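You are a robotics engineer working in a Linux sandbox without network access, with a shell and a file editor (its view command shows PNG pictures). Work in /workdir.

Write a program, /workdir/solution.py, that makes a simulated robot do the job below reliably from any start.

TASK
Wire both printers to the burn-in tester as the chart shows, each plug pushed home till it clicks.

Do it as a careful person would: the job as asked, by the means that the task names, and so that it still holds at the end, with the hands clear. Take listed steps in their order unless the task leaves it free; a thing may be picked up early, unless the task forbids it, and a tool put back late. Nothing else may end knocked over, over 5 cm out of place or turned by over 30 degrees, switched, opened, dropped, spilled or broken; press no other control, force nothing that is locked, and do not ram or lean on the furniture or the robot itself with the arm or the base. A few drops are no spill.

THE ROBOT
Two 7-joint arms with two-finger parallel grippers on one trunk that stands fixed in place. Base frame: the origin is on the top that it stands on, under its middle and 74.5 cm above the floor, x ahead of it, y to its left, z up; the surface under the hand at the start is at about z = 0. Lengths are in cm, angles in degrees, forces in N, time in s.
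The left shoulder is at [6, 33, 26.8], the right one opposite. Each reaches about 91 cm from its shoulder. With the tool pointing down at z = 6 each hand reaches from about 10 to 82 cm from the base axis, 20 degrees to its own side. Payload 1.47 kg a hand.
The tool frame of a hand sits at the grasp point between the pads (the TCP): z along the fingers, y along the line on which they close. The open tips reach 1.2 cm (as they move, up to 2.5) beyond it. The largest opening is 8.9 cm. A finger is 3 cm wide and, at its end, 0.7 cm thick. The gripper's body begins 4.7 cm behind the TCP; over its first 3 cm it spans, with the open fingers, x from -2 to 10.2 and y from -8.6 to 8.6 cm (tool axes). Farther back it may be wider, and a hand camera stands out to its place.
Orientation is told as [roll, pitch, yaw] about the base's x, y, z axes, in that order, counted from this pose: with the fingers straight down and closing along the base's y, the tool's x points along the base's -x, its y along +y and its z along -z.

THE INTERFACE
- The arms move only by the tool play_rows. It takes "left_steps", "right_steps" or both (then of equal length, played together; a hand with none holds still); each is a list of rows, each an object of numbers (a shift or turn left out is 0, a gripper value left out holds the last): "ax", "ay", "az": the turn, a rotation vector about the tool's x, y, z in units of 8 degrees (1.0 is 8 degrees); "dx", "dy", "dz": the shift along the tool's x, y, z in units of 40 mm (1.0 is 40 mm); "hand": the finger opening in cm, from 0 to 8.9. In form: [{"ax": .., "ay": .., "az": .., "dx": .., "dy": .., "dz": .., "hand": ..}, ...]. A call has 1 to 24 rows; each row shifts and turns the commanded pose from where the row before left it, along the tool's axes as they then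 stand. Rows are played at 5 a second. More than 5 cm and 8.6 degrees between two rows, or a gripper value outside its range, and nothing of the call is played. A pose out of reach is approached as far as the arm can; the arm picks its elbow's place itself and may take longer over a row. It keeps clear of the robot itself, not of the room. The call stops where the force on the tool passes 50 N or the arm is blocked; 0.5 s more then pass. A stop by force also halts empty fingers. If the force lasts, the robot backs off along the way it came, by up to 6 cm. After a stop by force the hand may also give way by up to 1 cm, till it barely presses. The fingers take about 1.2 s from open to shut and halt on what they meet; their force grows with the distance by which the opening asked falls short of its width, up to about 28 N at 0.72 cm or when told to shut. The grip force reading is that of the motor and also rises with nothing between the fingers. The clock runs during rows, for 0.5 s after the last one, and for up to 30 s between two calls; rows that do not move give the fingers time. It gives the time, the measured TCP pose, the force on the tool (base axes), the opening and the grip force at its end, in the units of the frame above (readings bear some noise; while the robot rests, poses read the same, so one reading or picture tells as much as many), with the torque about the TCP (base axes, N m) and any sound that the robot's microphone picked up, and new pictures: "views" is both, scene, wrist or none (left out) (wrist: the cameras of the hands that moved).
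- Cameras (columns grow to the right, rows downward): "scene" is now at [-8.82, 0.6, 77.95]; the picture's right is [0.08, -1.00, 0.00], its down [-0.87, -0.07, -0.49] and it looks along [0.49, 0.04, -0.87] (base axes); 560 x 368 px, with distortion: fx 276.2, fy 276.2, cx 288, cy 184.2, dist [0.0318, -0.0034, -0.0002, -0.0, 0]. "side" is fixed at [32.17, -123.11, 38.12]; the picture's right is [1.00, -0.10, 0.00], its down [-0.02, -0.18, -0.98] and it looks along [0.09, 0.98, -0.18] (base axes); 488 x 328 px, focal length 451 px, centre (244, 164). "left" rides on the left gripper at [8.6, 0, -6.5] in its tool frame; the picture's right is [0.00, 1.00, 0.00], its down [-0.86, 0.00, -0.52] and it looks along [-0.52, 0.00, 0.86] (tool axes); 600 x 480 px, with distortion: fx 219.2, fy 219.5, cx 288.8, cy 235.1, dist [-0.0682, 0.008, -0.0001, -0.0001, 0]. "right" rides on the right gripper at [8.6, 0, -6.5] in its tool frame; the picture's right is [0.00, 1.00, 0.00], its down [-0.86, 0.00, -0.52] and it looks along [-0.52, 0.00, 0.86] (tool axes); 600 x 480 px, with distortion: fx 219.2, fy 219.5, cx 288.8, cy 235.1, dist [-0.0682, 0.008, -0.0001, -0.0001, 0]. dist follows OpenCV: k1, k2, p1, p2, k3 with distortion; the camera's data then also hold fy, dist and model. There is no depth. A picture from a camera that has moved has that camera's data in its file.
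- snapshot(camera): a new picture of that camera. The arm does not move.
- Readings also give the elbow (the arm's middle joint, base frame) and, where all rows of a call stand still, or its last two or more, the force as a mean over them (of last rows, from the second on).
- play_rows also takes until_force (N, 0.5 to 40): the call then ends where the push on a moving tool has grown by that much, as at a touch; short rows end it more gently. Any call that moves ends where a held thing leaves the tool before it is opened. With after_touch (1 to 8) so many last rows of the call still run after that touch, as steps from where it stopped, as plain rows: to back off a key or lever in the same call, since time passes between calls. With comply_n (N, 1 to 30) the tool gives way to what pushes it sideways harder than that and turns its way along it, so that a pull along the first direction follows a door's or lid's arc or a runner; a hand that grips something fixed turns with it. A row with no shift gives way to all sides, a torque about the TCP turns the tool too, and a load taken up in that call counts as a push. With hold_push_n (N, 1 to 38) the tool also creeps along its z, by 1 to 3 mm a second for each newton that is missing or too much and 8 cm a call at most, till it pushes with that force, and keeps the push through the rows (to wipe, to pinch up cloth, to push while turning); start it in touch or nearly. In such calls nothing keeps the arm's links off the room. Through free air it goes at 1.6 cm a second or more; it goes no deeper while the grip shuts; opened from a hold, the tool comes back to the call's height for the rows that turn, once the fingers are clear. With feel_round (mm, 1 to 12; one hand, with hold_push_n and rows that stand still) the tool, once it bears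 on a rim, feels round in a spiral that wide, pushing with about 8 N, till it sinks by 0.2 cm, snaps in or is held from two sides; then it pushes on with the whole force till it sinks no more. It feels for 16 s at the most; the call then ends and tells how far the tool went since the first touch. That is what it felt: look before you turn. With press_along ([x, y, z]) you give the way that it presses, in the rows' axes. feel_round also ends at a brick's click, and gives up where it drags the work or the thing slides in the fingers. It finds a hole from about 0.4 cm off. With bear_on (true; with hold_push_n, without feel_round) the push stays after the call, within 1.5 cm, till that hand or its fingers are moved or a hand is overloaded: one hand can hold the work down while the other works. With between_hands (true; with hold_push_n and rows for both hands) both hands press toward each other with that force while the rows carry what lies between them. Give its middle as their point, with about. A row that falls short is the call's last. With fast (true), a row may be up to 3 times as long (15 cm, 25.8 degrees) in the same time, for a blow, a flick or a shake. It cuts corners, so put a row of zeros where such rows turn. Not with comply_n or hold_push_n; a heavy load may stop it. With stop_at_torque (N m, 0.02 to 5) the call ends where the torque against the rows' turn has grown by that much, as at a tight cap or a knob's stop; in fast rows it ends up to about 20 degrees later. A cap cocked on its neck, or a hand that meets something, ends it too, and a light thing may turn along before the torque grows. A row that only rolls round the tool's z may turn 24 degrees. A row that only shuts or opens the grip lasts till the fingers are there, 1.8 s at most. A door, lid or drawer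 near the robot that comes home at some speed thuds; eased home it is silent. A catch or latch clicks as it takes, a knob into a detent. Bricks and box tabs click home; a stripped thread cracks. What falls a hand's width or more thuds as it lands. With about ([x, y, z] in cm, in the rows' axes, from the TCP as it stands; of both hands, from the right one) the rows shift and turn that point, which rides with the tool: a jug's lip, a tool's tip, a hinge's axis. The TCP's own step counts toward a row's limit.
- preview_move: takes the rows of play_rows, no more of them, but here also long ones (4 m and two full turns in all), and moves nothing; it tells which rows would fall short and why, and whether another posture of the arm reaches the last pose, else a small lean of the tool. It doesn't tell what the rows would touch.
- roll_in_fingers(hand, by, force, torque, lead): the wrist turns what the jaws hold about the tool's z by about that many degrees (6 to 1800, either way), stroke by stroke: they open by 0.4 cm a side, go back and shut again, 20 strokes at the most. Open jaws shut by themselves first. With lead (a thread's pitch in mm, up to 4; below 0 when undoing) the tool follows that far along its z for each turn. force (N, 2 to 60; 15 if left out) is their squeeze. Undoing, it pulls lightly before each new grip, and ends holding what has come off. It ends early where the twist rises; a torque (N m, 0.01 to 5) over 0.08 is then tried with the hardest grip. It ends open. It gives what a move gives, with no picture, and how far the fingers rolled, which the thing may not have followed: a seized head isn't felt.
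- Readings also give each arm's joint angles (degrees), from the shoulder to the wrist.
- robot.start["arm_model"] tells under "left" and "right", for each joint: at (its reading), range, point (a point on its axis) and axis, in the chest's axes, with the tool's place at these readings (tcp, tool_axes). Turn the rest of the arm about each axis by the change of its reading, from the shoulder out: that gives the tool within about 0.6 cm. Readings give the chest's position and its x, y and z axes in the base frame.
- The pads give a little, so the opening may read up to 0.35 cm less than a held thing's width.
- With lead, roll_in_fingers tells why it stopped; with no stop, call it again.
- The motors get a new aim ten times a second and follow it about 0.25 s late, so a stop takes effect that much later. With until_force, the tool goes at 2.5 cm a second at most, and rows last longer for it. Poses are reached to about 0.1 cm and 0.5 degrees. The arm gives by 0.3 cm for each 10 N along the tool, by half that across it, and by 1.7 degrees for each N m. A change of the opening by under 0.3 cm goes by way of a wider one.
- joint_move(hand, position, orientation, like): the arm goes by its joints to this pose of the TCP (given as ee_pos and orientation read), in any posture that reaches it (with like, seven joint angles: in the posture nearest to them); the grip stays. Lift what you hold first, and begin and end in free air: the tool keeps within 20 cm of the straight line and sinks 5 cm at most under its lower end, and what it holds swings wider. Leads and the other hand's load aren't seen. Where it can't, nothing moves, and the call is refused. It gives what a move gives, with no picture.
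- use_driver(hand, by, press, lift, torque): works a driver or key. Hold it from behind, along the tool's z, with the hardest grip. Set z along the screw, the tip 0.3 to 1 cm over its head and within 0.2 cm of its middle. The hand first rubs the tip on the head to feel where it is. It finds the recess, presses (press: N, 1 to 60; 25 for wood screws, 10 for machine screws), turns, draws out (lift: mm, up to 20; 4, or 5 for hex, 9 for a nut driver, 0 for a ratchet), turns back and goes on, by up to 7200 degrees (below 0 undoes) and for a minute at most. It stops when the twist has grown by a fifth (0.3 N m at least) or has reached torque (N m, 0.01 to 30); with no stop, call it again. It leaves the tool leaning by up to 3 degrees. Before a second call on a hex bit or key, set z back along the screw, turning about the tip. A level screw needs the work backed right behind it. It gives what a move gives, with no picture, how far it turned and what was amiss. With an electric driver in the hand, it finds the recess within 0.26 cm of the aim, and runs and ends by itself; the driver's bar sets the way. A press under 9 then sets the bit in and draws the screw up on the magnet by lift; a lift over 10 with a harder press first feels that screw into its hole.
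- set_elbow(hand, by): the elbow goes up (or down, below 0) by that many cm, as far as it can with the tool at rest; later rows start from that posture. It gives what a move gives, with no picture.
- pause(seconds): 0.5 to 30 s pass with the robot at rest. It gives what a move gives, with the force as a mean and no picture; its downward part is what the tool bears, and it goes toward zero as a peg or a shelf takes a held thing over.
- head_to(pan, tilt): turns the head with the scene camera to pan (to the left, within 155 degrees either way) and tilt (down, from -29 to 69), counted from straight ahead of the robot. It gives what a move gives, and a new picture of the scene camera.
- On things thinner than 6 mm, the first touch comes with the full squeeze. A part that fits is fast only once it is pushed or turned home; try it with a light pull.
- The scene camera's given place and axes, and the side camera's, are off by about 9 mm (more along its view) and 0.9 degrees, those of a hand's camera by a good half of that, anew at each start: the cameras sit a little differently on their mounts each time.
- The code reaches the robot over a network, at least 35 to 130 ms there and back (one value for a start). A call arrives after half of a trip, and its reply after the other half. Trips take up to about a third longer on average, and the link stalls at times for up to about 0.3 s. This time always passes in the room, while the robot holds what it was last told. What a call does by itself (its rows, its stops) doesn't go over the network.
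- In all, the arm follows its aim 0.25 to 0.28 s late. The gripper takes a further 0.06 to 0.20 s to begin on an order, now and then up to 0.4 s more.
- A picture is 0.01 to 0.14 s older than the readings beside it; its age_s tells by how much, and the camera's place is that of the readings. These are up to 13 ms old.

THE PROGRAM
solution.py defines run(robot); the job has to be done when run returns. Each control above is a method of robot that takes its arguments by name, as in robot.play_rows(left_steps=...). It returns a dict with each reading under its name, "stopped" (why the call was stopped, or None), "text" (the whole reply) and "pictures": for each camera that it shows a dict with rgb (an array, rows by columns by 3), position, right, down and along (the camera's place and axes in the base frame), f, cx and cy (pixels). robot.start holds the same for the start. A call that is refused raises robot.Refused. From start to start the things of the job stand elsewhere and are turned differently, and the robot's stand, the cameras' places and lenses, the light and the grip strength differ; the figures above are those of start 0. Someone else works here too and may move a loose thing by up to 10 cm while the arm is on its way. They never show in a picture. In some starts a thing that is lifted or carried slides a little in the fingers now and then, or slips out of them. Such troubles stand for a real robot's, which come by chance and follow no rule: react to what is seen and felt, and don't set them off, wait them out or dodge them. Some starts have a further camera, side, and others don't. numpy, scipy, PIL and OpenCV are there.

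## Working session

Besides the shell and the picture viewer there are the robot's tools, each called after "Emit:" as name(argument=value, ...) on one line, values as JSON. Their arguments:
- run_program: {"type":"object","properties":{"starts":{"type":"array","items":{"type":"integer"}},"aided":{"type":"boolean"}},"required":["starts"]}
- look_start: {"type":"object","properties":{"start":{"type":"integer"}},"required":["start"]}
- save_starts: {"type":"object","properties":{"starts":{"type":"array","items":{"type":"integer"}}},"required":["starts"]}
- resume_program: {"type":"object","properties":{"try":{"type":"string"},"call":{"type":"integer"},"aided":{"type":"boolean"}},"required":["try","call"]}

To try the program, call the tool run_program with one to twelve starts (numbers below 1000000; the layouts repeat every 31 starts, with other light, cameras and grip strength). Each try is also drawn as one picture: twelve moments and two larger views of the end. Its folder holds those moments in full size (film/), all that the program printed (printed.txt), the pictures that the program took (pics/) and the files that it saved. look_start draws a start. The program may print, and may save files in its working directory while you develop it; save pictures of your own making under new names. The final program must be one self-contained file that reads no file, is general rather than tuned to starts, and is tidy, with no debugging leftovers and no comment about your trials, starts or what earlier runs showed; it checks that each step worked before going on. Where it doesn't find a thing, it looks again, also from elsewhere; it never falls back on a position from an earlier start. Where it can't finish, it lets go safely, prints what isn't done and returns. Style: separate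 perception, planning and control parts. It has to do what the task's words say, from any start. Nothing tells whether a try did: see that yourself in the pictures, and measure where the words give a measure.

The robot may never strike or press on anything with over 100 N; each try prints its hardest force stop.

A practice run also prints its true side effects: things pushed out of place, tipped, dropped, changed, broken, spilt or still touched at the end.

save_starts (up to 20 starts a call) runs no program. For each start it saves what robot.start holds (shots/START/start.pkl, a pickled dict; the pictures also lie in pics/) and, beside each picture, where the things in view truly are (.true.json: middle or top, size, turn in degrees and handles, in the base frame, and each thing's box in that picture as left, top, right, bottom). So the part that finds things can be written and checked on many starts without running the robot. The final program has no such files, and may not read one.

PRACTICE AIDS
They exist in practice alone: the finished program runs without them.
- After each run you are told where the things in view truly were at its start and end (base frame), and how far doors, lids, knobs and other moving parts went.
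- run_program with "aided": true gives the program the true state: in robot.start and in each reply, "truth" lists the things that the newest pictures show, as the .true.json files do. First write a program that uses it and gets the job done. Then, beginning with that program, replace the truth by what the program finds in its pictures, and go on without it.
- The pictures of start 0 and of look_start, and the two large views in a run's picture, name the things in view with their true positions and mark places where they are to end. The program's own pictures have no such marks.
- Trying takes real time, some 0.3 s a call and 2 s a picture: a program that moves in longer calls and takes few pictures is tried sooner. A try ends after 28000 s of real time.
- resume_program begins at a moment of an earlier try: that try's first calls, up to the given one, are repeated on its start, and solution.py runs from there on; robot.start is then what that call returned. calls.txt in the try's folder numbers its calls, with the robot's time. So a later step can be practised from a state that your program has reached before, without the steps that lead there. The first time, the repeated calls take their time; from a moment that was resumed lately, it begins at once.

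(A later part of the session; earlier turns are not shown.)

```bash
cd /workdir && ls && wc -l src/*.py && cat mk.sh && cat log.sh && cat dev_tail.py
```

```text
base.py
dbg.py
dev_tail.py
ed.py
exp1.py
exp2.py
last.sh
log.sh
log.txt
m1.py
m2.py
m3.py
m4.py
mk.sh
mont.py
pics
res.py
runs
shots
sol.py
solution.py
src
start0
t1.py
t2.py
t3.py
t4.py
t5.py
t6.py
t7.py
t8.py
t9.py
v
  115 src/a_head.py
  288 src/b_station.py
  321 src/c_leads.py
  392 src/d_plan.py
  115 src/e_control.py
  364 src/f_job.py
 1595 total
cd /workdir; cat src/*.py > sol.py; cat sol.py dev_tail.py > solution.py
# usage: log.sh rundir : compact log
cut -c1-260 $1/log.txt | sed -e 's/ (right hand)//; s/ (left hand)//; s/np.False_/F/g; s/np.True_/T/g; s/  */ /g; s/; looking again//; s/\[ /[/g' 


# ---- development only ----
import pickle, time, functools
np.set_printoptions(precision=2, suppress=True, linewidth=200)
LOG=[]
def _pics(views): return [dict(p={k:v for k,v in w.picture.items()},clear=np.packbits(w.clear>0),pose=(w.pose.place,w.pose.axes)) for w in views]
def _wrap(cls,name,after,before=None):
    static=isinstance(cls.__dict__[name],staticmethod)
    f=getattr(cls,name)
    def g(self,*a,**k):
        if before: before(self,*a)
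        try: r=f(*a,**k) if static else f(self,*a,**k)
        except Trouble as t:
            after(self,t,*a); raise
        after(self,r,*a); return r
    setattr(cls,name,g)
def _t(job): return 't%.0f'%job.right.readings['time']
def _stop(arm): return (arm.readings.get("stopped") or "").split('; the commanded')[0].replace('stopped in ','').replace('the force on the tool changed by as much as was asked','force').replace('\n',' ')[:110]
def _st(arm): return '%s %s F%s w%.2f %s %s'%(arm.hand[0],arm.pose.place,arm.reading('contact_force').round(),arm.width,_stop(arm),arm.heard)
_init=Job.__init__
def init(self,robot):
    global JOB; JOB=self; _init(self,robot)
Job.__init__=init
def _prep(job,r): print(_t(job),'prepare',job.front.place if job.front else None,job.wiring,'wall',job.wall,'left' if job.left.mount is not None else 'NO LEFT')
_cal=calibrate
def calibrate(pictures,start):
    c=_cal(pictures,start); print('cal',{k:len(v) for k,v in pictures.items()},c and c.pairs.mean(axis=(0,1))); return c
_mb=model_bench
N=[0]
def model_bench(views,front,homes,known):
    b=_mb(views,front,homes,known); N[0]+=1
    pickle.dump(dict(views=_pics(views),front=(front.place,front.axes),homes={k:(v.place,v.axes) for k,v in JOB.homes.items()},clicked=list(homes),known={k:[[e and (e.pose.place,e.socket) for e in l.ends] for l in v] for k,v in known.items()},wiring=JOB.wiring,wall=JOB.wall,left=JOB.left.mount,right=JOB.right.mount),open('survey%02d.pkl'%N[0],'wb'))
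    n=sum(p.socket is not None for p in b.plugs)
    print(_t(JOB),'survey',N[0],len(views),'views',len(b.plugs),'plugs',n,'seated of',len(homes),'' if b.complete and n==len(homes) else 'DOUBT %s'%list(b.sure.values()))
    return b
def _arm(job,r,step,b): print(' step',*step.socket,job.front.to_local(step.plug.pose.place),'yaw %.0f'%heading(step.plug.pose.ahead),'cost %.2f grasp %.2f'%(step.cost,step.grasps[0].cost), r if isinstance(r,Trouble) else '%s strain %.1f lean %d %s'%(r[0].hand,strain(r[0].hand,r[1].tool(),hold_on(job.homes[step.socket])),r[1].lean,'FETCH' if r[2] else ''))
def _close(job,g,arm,step,*a):
    if isinstance(g,Trouble): return
    p=g.plug; print('  close d',step.plug.pose.to_local(p.place),'z %.2f pitch %.0f'%(p.place[2],np.degrees(p.ahead[2])),'open %.1f twist %d slide %.1f leave %.1f cost %.2f'%(g.opening,g.twist,g.slide,g.leave,g.cost))
def _held(job,arm,*a):
    if arm.width<1.9 and HELD_PICS:
        LOG.append(dict(view=_pics([arm.look()])[0],tool=(arm.pose.place,arm.pose.axes),width=arm.width,n=N[0])); pickle.dump(LOG,open('held.pkl','wb'))
HELD_PICS=True
def _pick(j,r,arm,*a):
    arm.heard=''; print('  pick',_st(arm),r if isinstance(r,Trouble) else r.place-a[1].held(a[1].tool()).place); _held(j,arm)
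_wrap(Job,'prepare',_prep); _wrap(Job,'choose_grasp',_arm); _wrap(Job,'look_closely',_close); _wrap(Job,'pick',_pick)
_wrap(Job,'push_home',lambda j,r,arm,kind,goal: print('  push',_st(arm),'off',arm.pose.place-goal.place,r or ''),_held)
_wrap(Job,'draw_out',lambda j,r,step,b: print('  DRAG',*step.socket,j.front.to_local(step.plug.pose.place),'hind %.2f'%step.hindrance,r,j.working.hand))
_wrap(Job,'put_down',lambda j,r,arm,*a: print('  PUT',_st(arm)))
_play=Arm.play
W=[99,99]
def play(self,rows,**k):
    p=self.pose.place; r=_play(self,rows,**k); s=self.readings.get('stopped') or ''
    if 'hold_push_n' in k: print('  FEEL' if 'feel_round' in k else '  PRESS','from',p,_st(self))
    elif s and 'as much as was asked' not in s: print('  STOP',_st(self))
    if k.get('until_force')==6 and s and self.width>1.9: print('  HOOKED',_st(self))
    h=str(self.readings.get('heard') or '')
    if h and h!='snap' and 'snap' not in h: print('  HEARD',h,self.pose.place)
    e=self.reading('elbow'); W[0]=min(W[0],e[2])
    if self.hand=='left': W[1]=min(W[1],JOB.wall-e[1])
    return r
Arm.play=play
_un=Arm.untwist
def untwist(self,pose):
    a=self.reading('joint angles'); _un(self,pose); print('  untwist',self.hand,a.astype(int),self.reading('joint angles').astype(int),_stop(self))
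Arm.untwist=untwist
_reach=Arm.reaches
def reaches(self,*poses):
    rows = rows_through(self.pose, poses, stride=400.0, swing=400.0)
    t=self.robot.preview_move(**{f"{self.hand}_steps": rows})["text"]; ok="every row is in reach" in t
    if not ok: print('  unreach',self.hand[0],*['(%.0f %.0f %.0f r%.0f a%.0f)'%(*p.place,*wrist_of(self.hand,p)[::2]) for p in poses],t.split('\n')[0][:230])
    return ok
Arm.reaches=reaches
_go=Arm.go
def go(self,*poses,**k):
    try: _go(self,*poses,**k)
    except Trouble:
        if not self.readings['stopped']: print('  SHORT',self.pose.place,poses[-1].place,self.reading('joint angles').astype(int),self.readings['text'].split('\n')[0][:200])
        raise
Arm.go=go
RESUME=None
def _mount(d):
    m=View(d['p']).given.inverse().times(Pose(*d['pose'])); return np.r_[m.place,Rotation.from_matrix(m.axes).as_rotvec()]
if RESUME:
    def prepare(job):
        D=RESUME; job.front=Pose(*map(np.array,D['front'])); job.homes={k:Pose(*map(np.array,v)) for k,v in D['homes'].items()}; job.wiring=D['wiring']; job.wall=D['wall']
        job.clicked=set(D['clicked']); job.known={k:[Lead([e and Plug(k,Pose(np.array(e[0]),np.eye(3)),e[1]) for e in l],None) for l in v] for k,v in D['known'].items()}
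        job.right.mount=np.array(D['right']); job.left.mount=np.array(D['left']); job.working=job.right
    Job.prepare=prepare
    mat_left_edge=lambda v:0
    _V=View
    def init(self,robot):
        global JOB; JOB=self
        robot.start.setdefault('pictures',{})['scene']=robot.snapshot(camera='scene')['pictures']['scene']; 
        r=robot.pause(seconds=.5); r['pictures']=robot.start['pictures']; robot.start.update(r); _init(self,robot)
    Job.__init__=init
import builtins
_out=open('log.txt','w')
def print(*a): builtins.print(*a,file=_out,flush=True)
_run=run
def run(robot):
    try: _run(robot)
    finally:
        L=open('log.txt').read().splitlines()
        builtins.print('surveys',N[0],*['%s %d'%(k,sum(k in l for l in L)) for k in ('again','FEEL','PRESS','DRAG','STOP','DOUBT','HOOKED','HEARD','SHORT','unreach','FETCH') if any(k in l for l in L)],'elbow z %.0f wall %.0f'%tuple(W),[l[:150] for l in L if l.startswith(('Both','Not fin'))])
```

```bash
cd /workdir && cat src/f_job.py
```

```text
# ----------------------------------------------------------------------------
# Control: the job
# ----------------------------------------------------------------------------

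# Tool poses as (x, y, z, roll, pitch, yaw), in the base frame.
READY = {"left": (44, 24, 28, 0, 0, 30), "right": (36, -12, 28, 0, 0, -10)}
FIRST_LOOKS = [(27, -4, 20, 0, -30, 0), (24, 4, 16, 0, -25, 0), (24, -12, 16, 0, -25, 0), (22, -4, 22, 0, -30, 0)]

# Tool poses in the frame of the tester's front, for the right arm; the left arm mirrors them.
REST = (-6, 0, 25, 0, 0, 0)
SOCKET_VIEWS = [(-10, 0, 17, 0, -25, 0), (-9, 0, 10, 25, -20, 0), (-8, -14, 10, 0, -15, -15),
                (-9, -7, 10, 0, -15, -35), (-9, 0, 10, -25, -20, 0), (-9, 9, 10, 0, -15, -50),
                (-8, 19, 9, 0, -28, 0), (-9, 10, 10, 0, -15, 30), (-10, 0, 10, 0, 15, 0), (-7, 4, 12, 0, -45, 0)]
CHART_VIEWS = [(-4, 0, 26, 0, -70, 0), (-6, -8, 22, 0, -75, 10), (-8, 6, 28, 0, -65, -8)]
SURVEY_VIEWS = [(-4, 23, 19, 18, 17, 0), (-13, 7, 21, 0, 12, 0), (-9, 0, 18, 0, -15, 0),
                (-13, -7, 21, 0, 12, 0), (-4, -23, 19, -18, 17, 0)]
WIDER_VIEWS = [(-13, 18, 21, 20, 12, 0), (-3, 0, 19, 0, 25, 0), (-13, -23, 21, -20, 12, 0)]
VIEW_SHIFTS = [(0, 3, 0), (2, -3, 2), (-2, 0, -1)]

TRAVEL_HEIGHT = 17.0         # of the TCP: the fingers pass over the devices
FREE_HEIGHT = 23.0           # a plugged-in lead does not reach so high
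MOST_ROUNDS = 36


def pose_of(values):
    return Pose(np.array(values[:3], float), tool_axes(*values[3:]))


class Job:
    """Works one plug at a time: survey the bench, choose a plug, connect it."""

    def __init__(self, robot):
        self.robot = robot
        readings = dict(robot.start)
        self.left, self.right = Arm(robot, "left", readings), Arm(robot, "right", readings)
        self.working = self.left                 # the other arm is parked
        self.wall = mat_left_edge(View(robot.start["pictures"]["scene"]))
        self.front = self.wiring = None
        self.homes = {}                          # {socket: the pose of a plug that is home in it}
        self.clicked = set()                     # the sockets in which a plug has clicked
        self.seated = set()                      # those in which it was last seen to be home
        self.known = {}                          # the leads as they were last seen for sure
        self.failures = Counter()                # for each socket, the rounds that went wrong,
        self.missed = Counter()                  # the grasps in a row that did not get its plug,
        self.drags = Counter()                   # how often its plug was drawn out by the cable,
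        self.tries = Counter()                   # and how often each hand has set about it
        self.view_shifts = itertools.cycle(VIEW_SHIFTS)

    # -- moving about -----------------------------------------------------------

    def travel(self, arm, goal, **options):
        """Go to a pose over the top of the devices."""
        arm.go(*[at_height(pose, max(pose.place[2], TRAVEL_HEIGHT)) for pose in (arm.pose, goal)], goal, **options)

    def relax(self, arm):
        """Bring a twisted arm back to its plain posture."""
        if arm.twisted:
            rest = viewpoints(arm.hand, self.front.times(pose_of(REST)))[0]
            arm.move(at_height(arm.pose, rest.place[2]), rest)
            if arm.twisted:
                arm.untwist(rest)

    def park(self, arm):
        middle = self.front.place[1]
        place = np.array([50, middle + 45] if arm is self.left else [42, min(middle - 46, -52)])
        yaw = heading(place - SHOULDERS[arm.hand]) - 40 * INWARD[arm.hand]
        self.relax(arm)
        self.travel(arm, pose_of((*place, 20, 0, 0, yaw)), opening=3.0)

    def take_over(self, arm):
        if arm is not self.working:
            self.park(self.working)
            self.working = arm

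    def visit(self, arm, stations, shift=(0, 0, 0)):
        """Take an arm's camera as near as it gets to each station; yields at each stop."""
        self.take_over(arm)
        self.relax(arm)
        side = INWARD[arm.hand]
        for values in stations:
            wanted = self.front.times(pose_of(np.multiply(values, [1, side, 1, side, 1, side])).shifted(shift))
            poses = [pose for pose in viewpoints(arm.hand, wanted) if clear_of_wall(arm.hand, pose, self.wall)
                     and clear_of_devices(pose.shifted(2.5 * self.front.ahead), 3.0, self.front)]
            pose = next((pose for pose in poses[:8] if arm.reaches(pose)), None)
            if pose is not None:
                self.travel(arm, pose, opening=3.0)
                yield

    # -- getting to know the station ----------------------------------------------

    def prepare(self):
        """Find the sockets, calibrate both hand cameras on them, and read labels and chart."""
        for arm in (self.left, self.right):
            arm.untwist(pose_of(READY[arm.hand]))
        rough = Calibration(self.find_sockets(), {})
        self.front = front_frame(rough.pairs)
        pictures = {"right": []}
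        for shift in [(0, 0, 0)] + VIEW_SHIFTS:
            pictures["right"] += [self.right.picture() for _ in self.visit(self.right, SOCKET_VIEWS, shift)]
            found = calibrate(pictures, rough)
            names = found and read_names([View(picture, found.mounts["right"]) for picture in pictures["right"]], found.pairs)
            if names and set(names) == {"black", "white", "A", "B", "C"}:
                break
        else:
            raise Trouble("the sockets and their labels are not seen well enough")
        self.adopt(found, names)
        self.wiring = self.read_wiring()
        pictures["left"] = [self.left.picture() for _ in self.visit(self.left, SOCKET_VIEWS)]
        self.adopt(calibrate(pictures, found) or found, names)

    def find_sockets(self):
        for look in FIRST_LOOKS:
            self.right.go(pose_of(look))
            pairs = find_socket_pairs(View(self.right.picture()))
            if [is_channel(pair) for pair in pairs] == [False, True, True, True, False]:
                return pairs
        raise Trouble("the sockets of the tester and the printers are not found")

    def adopt(self, calibration, names):
        for arm in (self.left, self.right):
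            arm.mount = calibration.mounts.get(arm.hand)
        self.front = front_frame(calibration.pairs)
        self.homes = {(name, kind): Pose(place - BODY_LENGTH / 2 * self.front.ahead, self.front.axes)
                      for name, pair in zip(names, calibration.pairs) for kind, place in zip(KINDS, pair)}

    def read_wiring(self):
        for _ in self.visit(self.right, CHART_VIEWS):
            wiring = read_chart(self.right.look(), self.front)
            if wiring:
                return wiring
        self.park(self.right)
        reply = self.robot.head_to(pan=heading(self.front.to_base([23, 0, 0])), tilt=45)
        wiring = read_chart(View(reply["pictures"]["scene"]), self.front)
        if not wiring:
            raise Trouble("the chart cannot be read")
        return wiring

    # -- looking at the leads -------------------------------------------------------

    def model_from(self, stations, shift=(0, 0, 0)):
        from_left = self.working is self.right and self.right.pose.place[1] > self.front.place[1]
        stations = sorted(stations, key=lambda values: values[1], reverse=bool(from_left))
        views = [self.right.look() for _ in self.visit(self.right, stations, shift)]
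        return model_bench(views, self.front, {socket: self.homes[socket] for socket in self.clicked}, self.known)

    def survey(self):
        """Model the bench; where something is not found, look again from more places."""
        bench = self.model_from(SURVEY_VIEWS)
        if not bench.complete:
            second = self.model_from(SURVEY_VIEWS + WIDER_VIEWS, next(self.view_shifts))
            bench = max(second, bench, key=lambda model: len(model.plugs) + sum(model.sure.values()))
        self.known.update({kind: bench.leads[kind] for kind in KINDS if bench.sure[kind]})
        self.seated = {plug.socket for plug in bench.plugs}
        return bench

    # -- one plug -------------------------------------------------------------------

    def first_possible(self, options):
        """Of some (cost, arm, tool poses, way), the arm and the way of the cheapest that can be done."""
        options = [option for option in options if option[1].mount is not None
                   and all(clear_of_wall(option[1].hand, pose, self.wall) and in_range(option[1].hand, pose)
                           for pose in option[2])]
        for _, arm, poses, way in sorted(options, key=lambda option: option[0] + 0.3 * (option[1] is self.left))[:12]:
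            self.take_over(arm)
            if arm.reaches(*poses):
                return arm, way
        return None, None

    def choose_grasp(self, step, bench):
        """The arm and the grasp that suit this move best, and None; or, where no arm can take
        the plug straight to its socket, an arm, a grasp and a spot to fetch the plug to."""
        home, options = self.homes[step.socket], []
        spot = free_spot(step.plug, bench, step.plug.pose.place, home, self.front)
        ways = [(0.0, LEANS[0], None), (1.0, LEANS[1], None), (10.0, LEANS[0], spot), (10.0, FETCH_LEAN, spot)]
        for arm, best, (cost, lean, goal) in itertools.product((self.left, self.right), step.grasps, ways):
            grasp = replace(best, lean=lean)
            held = grasp.held(grasp.tool())
            start = grasp.tool(grasp.leave).times(held)
            route = (setting_down(start, goal) if goal else
                     carry_route(start, home, step.plug.kind, self.front) + [home.shifted(home.ahead)])
            tools = [raised(grasp.tool(), 9), grasp.tool(grasp.slide), grasp.tool()] + held_along(route, held)
            cost += 3 * grasp.cost + strain(arm.hand, grasp.tool(), tools[-1]) + self.tries[arm.hand, step.socket]
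            if grasp.fits(self.front):
                options.append((cost, arm, tools, (grasp, goal)))
        arm, way = self.first_possible(options)
        if arm is None:
            raise Trouble("neither arm reaches the plug")
        self.tries[arm.hand, step.socket] += 1
        return arm, *way

    def look_closely(self, arm, step, chosen, bench):
        """Measure the plug anew from just above it, and plan the grasp on that."""
        self.travel(arm, raised(chosen.tool(), 9), opening=3.5)
        views = [arm.look()]
        arm.go(raised(chosen.tool(), 5.2))
        views.append(arm.look())
        pose, bare = fit_plug(views, step.plug.kind, chosen.plug, FLAT)
        if max(bare, default=1.0) > 0.25 or distance(pose.place, step.plug.pose.place) > 1.0:
            raise Trouble("the plug is no longer where it was")
        near = bench.cables[np.linalg.norm(bench.cables - pose.place, axis=1) < 10]
        others = [other for other in bench.plugs if other is not step.plug]
        grasps = plan_grasps(Plug(step.plug.kind, pose), others, near[still_coloured(views, near)],
                             self.front, chosen.lean)
        if not grasps:
            raise Trouble("there is no room for the fingers at the plug")
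        return min(grasps, key=lambda grasp: grasp.cost + 0.04 * abs(grasp.twist - chosen.twist))

    def pick(self, arm, kind, grasp):
        """Take hold of a plug; gives its pose in the tool's frame."""
        landing = grasp.tool(grasp.slide)
        arm.go(raised(landing, 5.0), opening=grasp.opening)
        arm.settle(raised(landing, 5.0), within=0.12)
        if not arm.move(landing, grasp.tool(), stride=0.5, until_force=9):
            raise Trouble("the fingers met something on their way to the plug")
        arm.settle(grasp.tool(), within=0.1)
        arm.set_fingers(0)
        self.check_grip(arm, kind)
        return grasp.held(arm.pose)

    @staticmethod
    def check_grip(arm, kind):
        if abs(arm.width - BODY_WIDTH[kind]) > 0.3:
            raise Trouble(f"the fingers stand at {arm.width:.1f} cm, which is not on the plug")

    def push_home(self, arm, kind, goal):
        """Push the held plug in till it clicks; the tool is then at about `goal`."""
        ahead = self.front.ahead
        start = goal.shifted(-(PIN_LENGTH[kind] + 0.5) * ahead)
        arm.go(start, stride=1.5, until_force=12)
        for _ in range(2):
            self.check_grip(arm, kind)
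            arm.settle(start)
            arm.heard = ""
            arm.move(goal.shifted(0.9 * ahead), stride=0.15, until_force=16)
            if "snap" not in arm.heard and (goal.place - arm.pose.place) @ ahead < 0.7:
                arm.press(ahead, 27, rows=10)
            if "snap" not in arm.heard:
                arm.press(ahead, 27, rows=3, feel_round=5)
            if "snap" in arm.heard:
                return
            arm.go(start, stride=0.4, until_force=35)
        raise Trouble("the plug did not click home")

    @staticmethod
    def put_down(arm, held, spot):
        lifted, over, lying = held_along(setting_down(arm.pose.times(held), spot), held)
        if arm.reaches(lifted, over, lying) and arm.move(lifted, over, stride=2.0, until_force=12):
            arm.move(lying, stride=0.5, until_force=6)

    def let_go(self, arm):
        """Open the fingers and rise higher than a lead reaches; shed one that hangs on them."""
        arm.set_fingers(max(arm.width + 0.8, 2.0))
        low = raised(arm.pose, 5)
        arm.move(low, stride=1.5, until_force=15)
        for back in (6, 12, 16):
            if arm.move(at_height(arm.pose, FREE_HEIGHT), until_force=6):
                return
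            arm.move(at_height(low, 9), low.shifted(-back * self.front.ahead), opening=6.0, until_force=8)

    def connect(self, step, bench):
        """Pick a plug up and push it home in its socket, or fetch it nearer to that."""
        self.missed[step.socket] += 1
        arm, grasp, spot = self.choose_grasp(step, bench)
        grasp = self.look_closely(arm, step, grasp, bench)
        kind, home, held = step.plug.kind, self.homes[step.socket], None
        try:
            held = self.pick(arm, kind, grasp)
            self.missed[step.socket] = 0
            self.clicked.discard(step.plug.socket)
            leaving = grasp.tool(grasp.leave)
            route = held_along(carry_route(leaving.times(held), home, kind, self.front), held)
            arm.go(leaving, route[0], stride=1.0, until_force=35 if grasp.plug.place[2] > 3 else 15)
            if spot:
                self.put_down(arm, held, spot)
                step.plug.pose, step.plug.socket = spot, None
                return
            arm.go(*route[1:], stride=2.0, until_force=12)
            self.push_home(arm, kind, home.times(held.inverse()))
            self.clicked.add(step.socket)
            step.plug.pose, step.plug.socket = home, step.socket
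        except Trouble:
            if held and arm.width > 0.2:
                self.put_down(arm, held, free_spot(step.plug, bench, arm.pose.place, home, self.front))
            raise
        finally:
            self.let_go(arm)

    def draw_out(self, step, bench):
        """Draw a plug that is hard to grip into the open by its cable; tells whether it was tried."""
        options = [(drag.cost + 0.3 * strain(arm.hand, drag.tool, drag.goal), arm,
                    [drag.tool.shifted(6 * UP), drag.tool, drag.goal], drag)
                   for drag in plan_drags(step.plug, bench, self.front) for arm in (self.left, self.right)]
        arm, drag = self.first_possible(options)
        if arm is None:
            return False
        self.missed[step.socket] = 0
        over = drag.tool.shifted(6 * UP)
        self.travel(arm, over, opening=CABLE_OPENING)
        try:
            arm.settle(over, within=0.12)
            if not arm.move(drag.tool, stride=0.5, until_force=8):
                raise Trouble("the fingers met something on their way to the cable")
            arm.set_fingers(0)
            arm.move(drag.tool.shifted(0.5 * UP), drag.goal, stride=0.5, until_force=10)
        finally:
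            self.let_go(arm)
        return True

    # -- the whole --------------------------------------------------------------------

    def advance(self, step, bench):
        """Connect a plug, or first make it easier to grip."""
        hard = step.hindrance + 0.6 * self.missed[step.socket] > 1.0 and step.plug.socket is None
        if hard and (self.drags[step.socket] < 3 or not step.grasps):
            self.drags[step.socket] += 1
            if self.draw_out(step, bench):
                return
        if not step.grasps:
            raise Trouble("there is no room for the fingers at the plug")
        self.connect(step, bench)

    def wire(self):
        """Connect plugs till a survey shows each lead in the sockets that the chart names."""
        for _ in range(MOST_ROUNDS):
            socket = None
            try:
                bench = self.survey()
                targets = assign_sockets(bench, self.wiring, self.homes)
                if sum(plug.socket == socket for plug, socket in targets.items()) == 8:
                    return
                steps = plan_steps(bench, targets, self.homes, self.front, self.failures)
                if not steps:
                    raise Trouble("the plugs that are left are not found")
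                socket = steps[0].socket
                self.advance(steps[0], bench)
            except (Trouble, self.robot.Refused) as trouble:
                self.failures[socket] += 1
                print(f"{' '.join(socket or ['survey'])}: {trouble}; looking again")
                if self.failures[None] > 4:
                    break
        raise Trouble("too many attempts failed")

    def clear_away(self):
        """Take the working hand out of the way, if the station is known."""
        try:
            if self.front:
                self.park(self.working)
        except (Trouble, self.robot.Refused) as trouble:
            print(f"The hand stays above the bench: {trouble}")

    def missing(self):
        names = [name for route in self.wiring.items() for name in route] if self.wiring else []
        return [f"{name} {kind}" for name in names for kind in KINDS if (name, kind) not in self.seated]


def run(robot):
    job = Job(robot)
    try:
        job.prepare()
        job.wire()
        print("Both printers are wired as the chart shows:", job.wiring)
    except (Trouble, robot.Refused) as trouble:
        print(f"Not finished: {trouble}. Sockets without a plug: {', '.join(job.missing()) or 'not known'}.")
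    job.clear_away()
```

```bash
cd /workdir && cat src/d_plan.py
```

```text
# ----------------------------------------------------------------------------
# Planning: how to take hold of a plug
# ----------------------------------------------------------------------------

LEANS = (10.0, 5.0)          # of the tool, away from the pin: keeps its body off the devices
FETCH_LEAN = -12.0           # takes the wrist out, to fetch a plug that lies near the arm's foot
TIP_HEIGHT = 0.12            # of the fingers' lowest corner over a held plug's underside
SHOULDER_MARGIN = 0.35       # of the fingers behind the front of a held plug's body
CABLE_OPENING = 1.8          # of the fingers as they come down round a cable
CARRY_HEIGHT = 6.8           # of a carried plug: clear of the leads that hang in sockets


def hold_on(pose, lean=LEANS[0]):
    """Where the tool stands when it holds a plug that has this pose."""
    corners = np.array([[side * FINGER_WIDTH / 2, 0, -FINGER_REACH] for side in (-1, 1)]) @ turn(pitch=-lean).T
    place = [BODY_LENGTH / 2 - SHOULDER_MARGIN - corners[:, 0].max(), 0,
             TIP_HEIGHT - BODY_HEIGHT / 2 - corners[:, 2].min()]
    return pose.times(Pose(np.array(place), tool_axes(pitch=-lean)))


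def levelled(pose):
    """A plug's pose without its roll, and without a pitch that is only noise."""
    pitch = -np.degrees(np.arcsin(pose.ahead[2]))
    if abs(pitch) < 5 and pose.place[2] < BODY_HEIGHT / 2 + 0.15:
        return Pose(np.r_[pose.place[:2], BODY_HEIGHT / 2], turn(yaw=heading(pose.ahead)))
    return Pose(pose.place, turn(pitch=np.clip(pitch, -25, 25), yaw=heading(pose.ahead)))


def hand_outline(opening):
    """Corners of the fingers, the links, the body and the camera, in the tool's frame."""
    half, edge = opening / 2, FINGER_WIDTH / 2
    sections = [(edge, half + PAD_THICKNESS, FINGER_REACH), (edge, half + 2.0, -1.0),
                (edge, 5.8, -4.5), (edge, 6.5, -7.5), (3.0, 2.5, -7.7)]
    return np.array([(i * x, j * y, z) for x, y, z in sections for i in (-1, 1) for j in (-1, 1)]
                    + [(10.5, j * 2.5, -4.7) for j in (-1, 1)])


def clear_of_devices(tool, opening, front):
    depth, side, height = front.to_local(tool.to_base(hand_outline(opening))).T
    return not np.any((depth > -0.25) & (np.abs(side) < ROW_HALF_WIDTH) & (height < DEVICE_HEIGHT + 0.5))


def at_height(pose, height):
    return pose.shifted((height - pose.place[2]) * UP)


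def raised(tool, height):
    return tool.shifted(-height * tool.axes[:, 2])


@dataclass
class Grasp:
    """The open fingers come down at `slide` along a plug's axis and slide from there to
    the plug.  Shut, they draw it to `leave`, where nothing lies over it, and rise."""
    plug: Pose
    opening: float
    twist: float             # of the tool against the plug, which the fingers turn into line
    slide: float
    leave: float
    lean: float = LEANS[0]
    cost: float = 0.0

    def tool(self, along=0.0):
        tool = hold_on(Pose(self.plug.place, turn(yaw=self.twist) @ self.plug.axes), self.lean)
        lowest = tool.to_base(hand_outline(self.opening))[:, 2].min()
        return tool.shifted(max(TIP_HEIGHT - lowest, 0) * UP + along * unit(self.plug.ahead * [1, 1, 0]))

    def fits(self, front):
        return all(clear_of_devices(self.tool(along), self.opening, front) for along in (0, self.slide, self.leave))

    def held(self, tool):
        """The plug's pose in the tool's frame, once the fingers have shut with the tool there."""
        along, _, down = tool.to_local(self.plug.place)
        return Pose(np.array([along, 0.0, down]), tool_axes(pitch=-self.lean).T)


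def covered_area(points):
    """The area of the ground plan that some points of the grid take up."""
    return len(np.unique(np.rint(points[:, :2] / CELL), axis=0)) * CELL ** 2


def in_way_of_fingers(tool, opening, points, margin=0.2):
    """Which points lie under a finger, and which between the fingers, as they come down."""
    x, y, z = tool.to_local(points).T
    thickness = np.where(z > FINGER_REACH - 1.3, PAD_THICKNESS, 2 * PAD_THICKNESS)
    passed = (np.abs(x) < FINGER_WIDTH / 2 + margin) & (z < FINGER_REACH + 0.45)
    between = passed & (np.abs(y) < opening / 2 - margin)
    return passed & ~between & (np.abs(y) < opening / 2 + thickness + margin), between


def grasp_cost(grasp, cables, bodies):
    """How much the cables and the other plugs' bodies hinder a grasp."""
    hanging = cables[:, 2] > 1.0
    beside = np.abs(grasp.plug.to_local(cables)[:, 1]) > 0.45
    above = cables[:, 2] > grasp.plug.place[2] + 0.7
    landing, halfway, tool = (grasp.tool(part * grasp.slide) for part in (1, 0.5, 0))
    under, between = in_way_of_fingers(landing, grasp.opening, cables)
    swept, pinched = in_way_of_fingers(tool, grasp.opening, cables)
    cost = (1.5 * covered_area(cables[hanging & under | above & between])
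            + 0.35 * covered_area(cables[~hanging & (under | pinched & beside)])
            + 0.12 * covered_area(cables[swept & ~under]))
    for pose in (landing, halfway, tool):
        cost += 1.5 * covered_area(bodies[np.logical_or(*in_way_of_fingers(pose, grasp.opening, bodies))])
    return cost


def way_out(plug, cables):
    """How far a plug must go backward to come out from under the cables that cross it."""
    x, y, z = plug.pose.to_local(cables).T
    tip = BODY_LENGTH / 2 + PIN_LENGTH[plug.kind]
    over = (np.abs(y) < 2.0) & (x > -BODY_LENGTH / 2) & (x < tip + 0.5) & (z > 0.4)
    return tip + 1.2 - np.percentile(x[over], 20) if covered_area(cables[over]) > 0.25 else 0.0


def bodies_beside(plug, plugs):
    return np.concatenate([np.zeros((0, 3))] + [other.points() for other in plugs if other is not plug])


def plan_grasps(plug, plugs, cables, front, lean=LEANS[0]):
    """The best grasp of a plug for each twist of the tool, the cheapest first."""
    def near(points):
        return points[np.linalg.norm(points - plug.pose.place, axis=1) < 10]

    cables = near(cables)
    bodies = near(bodies_beside(plug, plugs))
    pose, backing, grasps = levelled(plug.pose), way_out(plug, cables), []
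    for twist in (0, -13, 13, -26, 26):
        options = []
        for play, slide in itertools.product((1.2, 0.7, 2.0), (0, -1, 1, -2, 2, -3, 3, -4, 4, -5.5, 5.5)):
            opening = BODY_WIDTH[plug.kind] + play + 4 * abs(np.sin(np.radians(twist)))
            grasp = Grasp(pose, opening, twist, slide, slide if slide > 0 else min(slide, -backing), lean)
            if grasp.fits(front):
                grasp.cost = (grasp_cost(grasp, cables, bodies)
                              + 0.1 * abs(slide) + 0.025 * abs(twist) + 0.1 * abs(play - 1.2))
                options.append(grasp)
        grasps += sorted(options, key=lambda grasp: grasp.cost)[:1]
    return sorted(grasps, key=lambda grasp: grasp.cost)


def carry_route(start, home, kind, front):
    """Poses of a held plug on its way from `start` to a stand above the front of its socket."""
    route = []
    tip = front.to_local(start.to_base([BODY_LENGTH / 2 + PIN_LENGTH[kind], 0, 0]))
    if tip[0] > -0.6:
        start = start.shifted(-(tip[0] + 1.0) * front.ahead)
        route.append(start)
    lifted = at_height(start, CARRY_HEIGHT)
    route.append(lifted)
    depth = front.to_local(lifted.place)[0]
    if depth > -7 and abs(heading(lifted.ahead @ front.axes)) > 15:
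        route.append(lifted.shifted(-(7 + depth) * front.ahead))
    stand = home.shifted(-(PIN_LENGTH[kind] + 1.8) * home.ahead)
    return route + [at_height(stand, CARRY_HEIGHT)]


def held_along(route, held):
    """Where the tool stands as the plug that it holds goes along a route."""
    return [pose.times(held.inverse()) for pose in route]


def setting_down(start, spot):
    """Poses of a held plug on its way from `start` to a spot on the table."""
    return [at_height(start, CARRY_HEIGHT), at_height(spot, CARRY_HEIGHT), spot.shifted(0.1 * UP)]


def burial(place, points):
    """How badly things at these points, the higher the worse, would crowd a plug: 0 to 1."""
    apart = np.linalg.norm(points[:, :2] - place[:2], axis=1)
    return float(np.max(np.clip((points[:, 2] - 0.8) / 2, 0.15, 1) * np.exp(-(apart / 3.0) ** 2), initial=0.0))


def foreign_points(plug, bench):
    """Points of the other leads' cables, and of all other plugs."""
    cables, own = bench.cables, bench.lead_of(plug).cable
    if own is not None:
        cables = cables[cdist(cables[:, :2], own[:, :2]).min(axis=1) > 0.65]
    return cables, bodies_beside(plug, bench.plugs)


def free_spot(plug, bench, near, home, front):
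    """A pose on the table, not far from a place, from which a plug is easily taken to its socket."""
    cables, bodies = foreign_points(plug, bench)
    crowd = np.r_[cables, bodies + 3 * UP]
    mate = bench.lead_of(plug).mate(plug)

    def cost(spot):
        effort = min(strain(hand, hold_on(spot), hold_on(home)) for hand in SHOULDERS)
        pull = max(distance(spot.place, mate.tail) - 0.7 * CABLE_LENGTH, 0) if mate else 0
        return burial(spot.place, crowd) + 0.015 * distance(spot.place, near) + 0.15 * effort + pull

    return min((Pose(front.to_base([depth, front.to_local(near)[1] + side, BODY_HEIGHT / 2]), front.axes)
                for depth in np.arange(-17.0, -5.0) for side in np.arange(-12.0, 13.0)), key=cost)


@dataclass
class Drag:
    """The fingers pinch a cable at `tool` and draw it, with its plug, to `goal`."""
    tool: Pose
    goal: Pose
    cost: float


def plan_drags(plug, bench, front):
    """Ways to draw a plug out into the open by its cable, the most promising first."""
    lead = bench.lead_of(plug)
    course, mate = lead.course_from(plug), lead.mate(plug)
    if course is None:
        return []
    cables, bodies = foreign_points(plug, bench)
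    solid, crowd = np.r_[cables, bodies], np.r_[cables, bodies + 3 * UP]
    arcs = np.r_[0, np.cumsum(np.linalg.norm(np.diff(course, axis=0), axis=1))]
    drags = []
    for i in range(3, min(np.searchsorted(arcs, 18.0), len(course) - 3), 2):
        heights = bench.cables[np.linalg.norm(bench.cables[:, :2] - course[i, :2], axis=1) < 0.5, 2]
        if not len(heights):
            continue
        yaw = (heading(course[i - 2] - course[i + 2]) + 115) % 180 - 115
        tips = max(np.percentile(heights, 30) - 0.6, TIP_HEIGHT)
        tool = Pose(np.r_[course[i, :2], tips + FINGER_REACH], tool_axes(yaw=yaw))
        if not clear_of_devices(tool, CABLE_OPENING, front):
            continue
        hindered = covered_area(solid[np.logical_or(*in_way_of_fingers(tool, CABLE_OPENING, solid, 0.35))])
        hindered += 0.5 * np.ptp(heights) * (np.ptp(heights) > 1.0)
        for way, length in itertools.product((0, -40, 40, -80, 80), (4.0, 7.0, 10.0)):
            goal = tool.shifted(-length * turn(yaw=way) @ front.ahead + 0.5 * UP)
            taut = mate and mate.socket and distance(goal.place, mate.tail) > CABLE_LENGTH - arcs[i] - 2
            if taut:
                continue
            back = (plug.pose.place - goal.place) * [1, 1, 0]
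            trailing = min(distance(course[i], plug.pose.place) + 0.5, np.linalg.norm(back))
            end = goal.place + trailing * unit(back)
            caught = max(burial(tool.place + part * (goal.place - tool.place), crowd) for part in (0.3, 0.6, 1.0))
            cost = (2 * hindered + 2 * burial(end, crowd) + caught + 0.2 * max(front.to_local(end)[0] + 9, 0)
                    + 0.5 * max(3 - distance(end[:2], plug.pose.place[:2]), 0)
                    + 0.004 * abs(heading(back)) + 0.02 * arcs[i] + 0.01 * length)
            drags.append(Drag(tool, goal, cost))
    return sorted(drags, key=lambda drag: drag.cost)


# ----------------------------------------------------------------------------
# Planning: what suits an arm
# ----------------------------------------------------------------------------

def wrist_of(hand, tool):
    """For an arm with its elbow up: the wrist's distance from the shoulder, its bearing
    (inward counts up), and how far the last joint stands from the gap between its stops."""
    offset = tool.to_base([0, 0, -WRIST_LENGTH])[:2] - SHOULDERS[hand]
    slack = INWARD[hand] * (heading(offset) - heading(tool.left) + 90)
    return float(np.linalg.norm(offset)), INWARD[hand] * heading(offset), (slack + 90) % 360 - 90


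def in_range(hand, tool):
    """Whether the arm is neither too short nor too folded for a pose, and the hand is off the robot."""
    off_robot = tool.place[0] > 13 and all(distance(tool.place[:2], foot) > 16 for foot in SHOULDERS.values())
    return off_robot and 18.5 < wrist_of(hand, tool)[0] < 70.5


def cramp(hand, tool):
    """Above 0 where a pose makes the elbow swing outward and down."""
    radius, _, slack = wrist_of(hand, tool)
    return max(30 - radius, 0) / 5 + max(30 - slack, 0) / 25


def stretch(hand, tool):
    """Above 0 where the arm is so straight that it gives way sideways as it pushes."""
    return max(wrist_of(hand, tool)[0] - 56, 0) / 6


def strain(hand, pick, place):
    """How ill it suits an arm to take a thing at one pose and to push or leave it at another."""
    return cramp(hand, pick) + cramp(hand, place) + stretch(hand, pick) / 2 + stretch(hand, place)


def clear_of_wall(hand, tool, wall):
    """Whether the hand, the wrist and the swung-out elbow stay off the wall on the left."""
    radius, _, slack = wrist_of(hand, tool)
    elbow = SHOULDERS[hand][1] + np.interp(radius, [10, 20, 35, 50], [28, 17, 10, 0]) + 0.17 * max(35 - slack, 0)
    return max(elbow, tool.to_base([0, 0, -WRIST_LENGTH])[1], tool.place[1] + 3) + 8 < wall


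def viewpoints(hand, tool):
    """Tool poses that give the camera about the same view, the best for this arm first."""
    options = []
    for yaw, ahead, side in itertools.product((0, 10, 20, 30, 40), (0, 3, 6), range(-15, 19, 3)):
        camera = tool.to_base(CAMERA_PLACE)
        swing = Pose(camera + [ahead, side, 0], turn(yaw=-INWARD[hand] * yaw))
        pose = swing.times(tool.shifted(-camera))
        if stretch(hand, pose) < 1.3:
            options.append((cramp(hand, pose) ** 2 + yaw / 60 + (ahead + abs(side)) / 6, pose))
    return [pose for _, pose in sorted(options, key=lambda option: option[0])]


# ----------------------------------------------------------------------------
# Planning: which plug goes where, and which goes first
# ----------------------------------------------------------------------------

def assign_sockets(bench, wiring, homes):
    """{plug: socket}: seated plugs stay, and the others keep their order from left to right."""
    def cost(targets):
        return sum(1e6 * (plug.socket not in (None, socket)) + distance(plug.pose.place, homes[socket].place) ** 2
                   for plug, socket in targets.items())

    targets = {}
    for kind, leads in bench.leads.items():
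        ends = leads[0].ends + leads[1].ends
        options = [{plug: (name, kind) for plug, name in zip(ends, first + second) if plug}
                   for one, other in itertools.permutations(wiring.items())
                   for first in (one, one[::-1]) for second in (other, other[::-1])]
        targets.update(min(options, key=cost))
    return targets


def lead_course(a, b):
    """Roughly how a lead runs from one plug to the other when they have these poses."""
    t = np.linspace(0, 1, 30)[:, None]
    tails = [pose.to_base([-BODY_LENGTH / 2 - BOOT_LENGTH, 0, 0]) for pose in (a, b)]
    for pull in np.arange(1.0, 30.0):
        course = ((1 - t) ** 3 * tails[0] + 3 * t * (1 - t) ** 2 * (tails[0] - pull * a.ahead)
                  + t ** 3 * tails[1] + 3 * t ** 2 * (1 - t) * (tails[1] - pull * b.ahead))
        if np.linalg.norm(np.diff(course, axis=0), axis=1).sum() > CABLE_LENGTH:
            break
    return np.r_[[a.place], course - 2.0 * np.sin(np.pi * t) ** 2 * UP, [b.place]]


def crosses(one, other):
    """Whether two lines of points cross, seen from above."""
    def parts(line, points):
        way, offset = np.diff(line[:, :2], axis=0)[:, None], points[None, :, :2] - line[:-1, None, :2]
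        side = way[..., 0] * offset[..., 1] > way[..., 1] * offset[..., 0]
        return side[:, :-1] != side[:, 1:]

    return bool(np.any(parts(one, other) & parts(other, one).T))


def outlook(bench, targets, homes):
    """For each plug still to be moved, the least trouble that lies ahead if it goes first:
    plugs that come to lie under hanging leads, and leads that get hooked round each other."""
    todo = [plug for plug, socket in targets.items() if plug.socket != socket]
    leads = [tuple(lead.ends) for pair in bench.leads.values() for lead in pair if None not in lead.ends]

    @lru_cache(maxsize=None)
    def course(ends, moved):
        return lead_course(*[homes[targets[end]] if end in moved else end.pose for end in ends])

    @lru_cache(maxsize=None)
    def trouble(plug, own, own_moved, ends, moved):
        """What one lead does to the move of a plug: (burial, hooking)."""
        line = course(ends, moved)
        if plug in ends:
            return burial(plug.pose.place, line[:12] if plug is ends[1] else line[-12:]), 0.0
        way = np.array([plug.pose.place, homes[targets[plug]].to_base([-4, 0, 0])])
        hooked = own and (moved or any(end.socket for end in ends)) and crosses(line, way) and crosses(line, course(own, own_moved))
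        return burial(plug.pose.place, line), 0.5 * bool(hooked)

    def troubles(plug, moved):
        own = next((ends for ends in leads if plug in ends), ())
        return np.sum([(0.0, 0.0)] + [trouble(plug, own, moved.intersection(own), ends, moved.intersection(ends))
                                      for ends in leads], axis=0)

    @lru_cache(maxsize=None)
    def rest(moved):
        return min((troubles(plug, moved).sum() + rest(moved | {plug}) for plug in todo if plug not in moved), default=0.0)

    return {plug: troubles(plug, frozenset())[1] + rest(frozenset([plug])) for plug in todo}


@dataclass
class Step:
    plug: Plug
    socket: tuple
    grasps: list
    cost: float

    @property
    def hindrance(self):
        return self.grasps[0].cost if self.grasps else np.inf


def plan_steps(bench, targets, homes, front, failures):
    """The moves that could come next, the most promising first."""
    taken = {plug.socket for plug in bench.plugs}
    steps = []
    for plug, ahead in outlook(bench, targets, homes).items():
        step = Step(plug, targets[plug], plan_grasps(plug, bench.plugs, bench.cables, front), ahead)
        is_first = all(other.socket is None for other in bench.plugs if other.kind == plug.kind)
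        step.cost += min(step.hindrance, 1.2) + 0.6 * failures[step.socket]
        step.cost += 0.0 if bench.sure[plug.kind] or is_first else 5.0
        if step.socket not in taken and (plug.socket is None or bench.sure[plug.kind]):
            steps.append(step)
    return sorted(steps, key=lambda step: step.cost)
```

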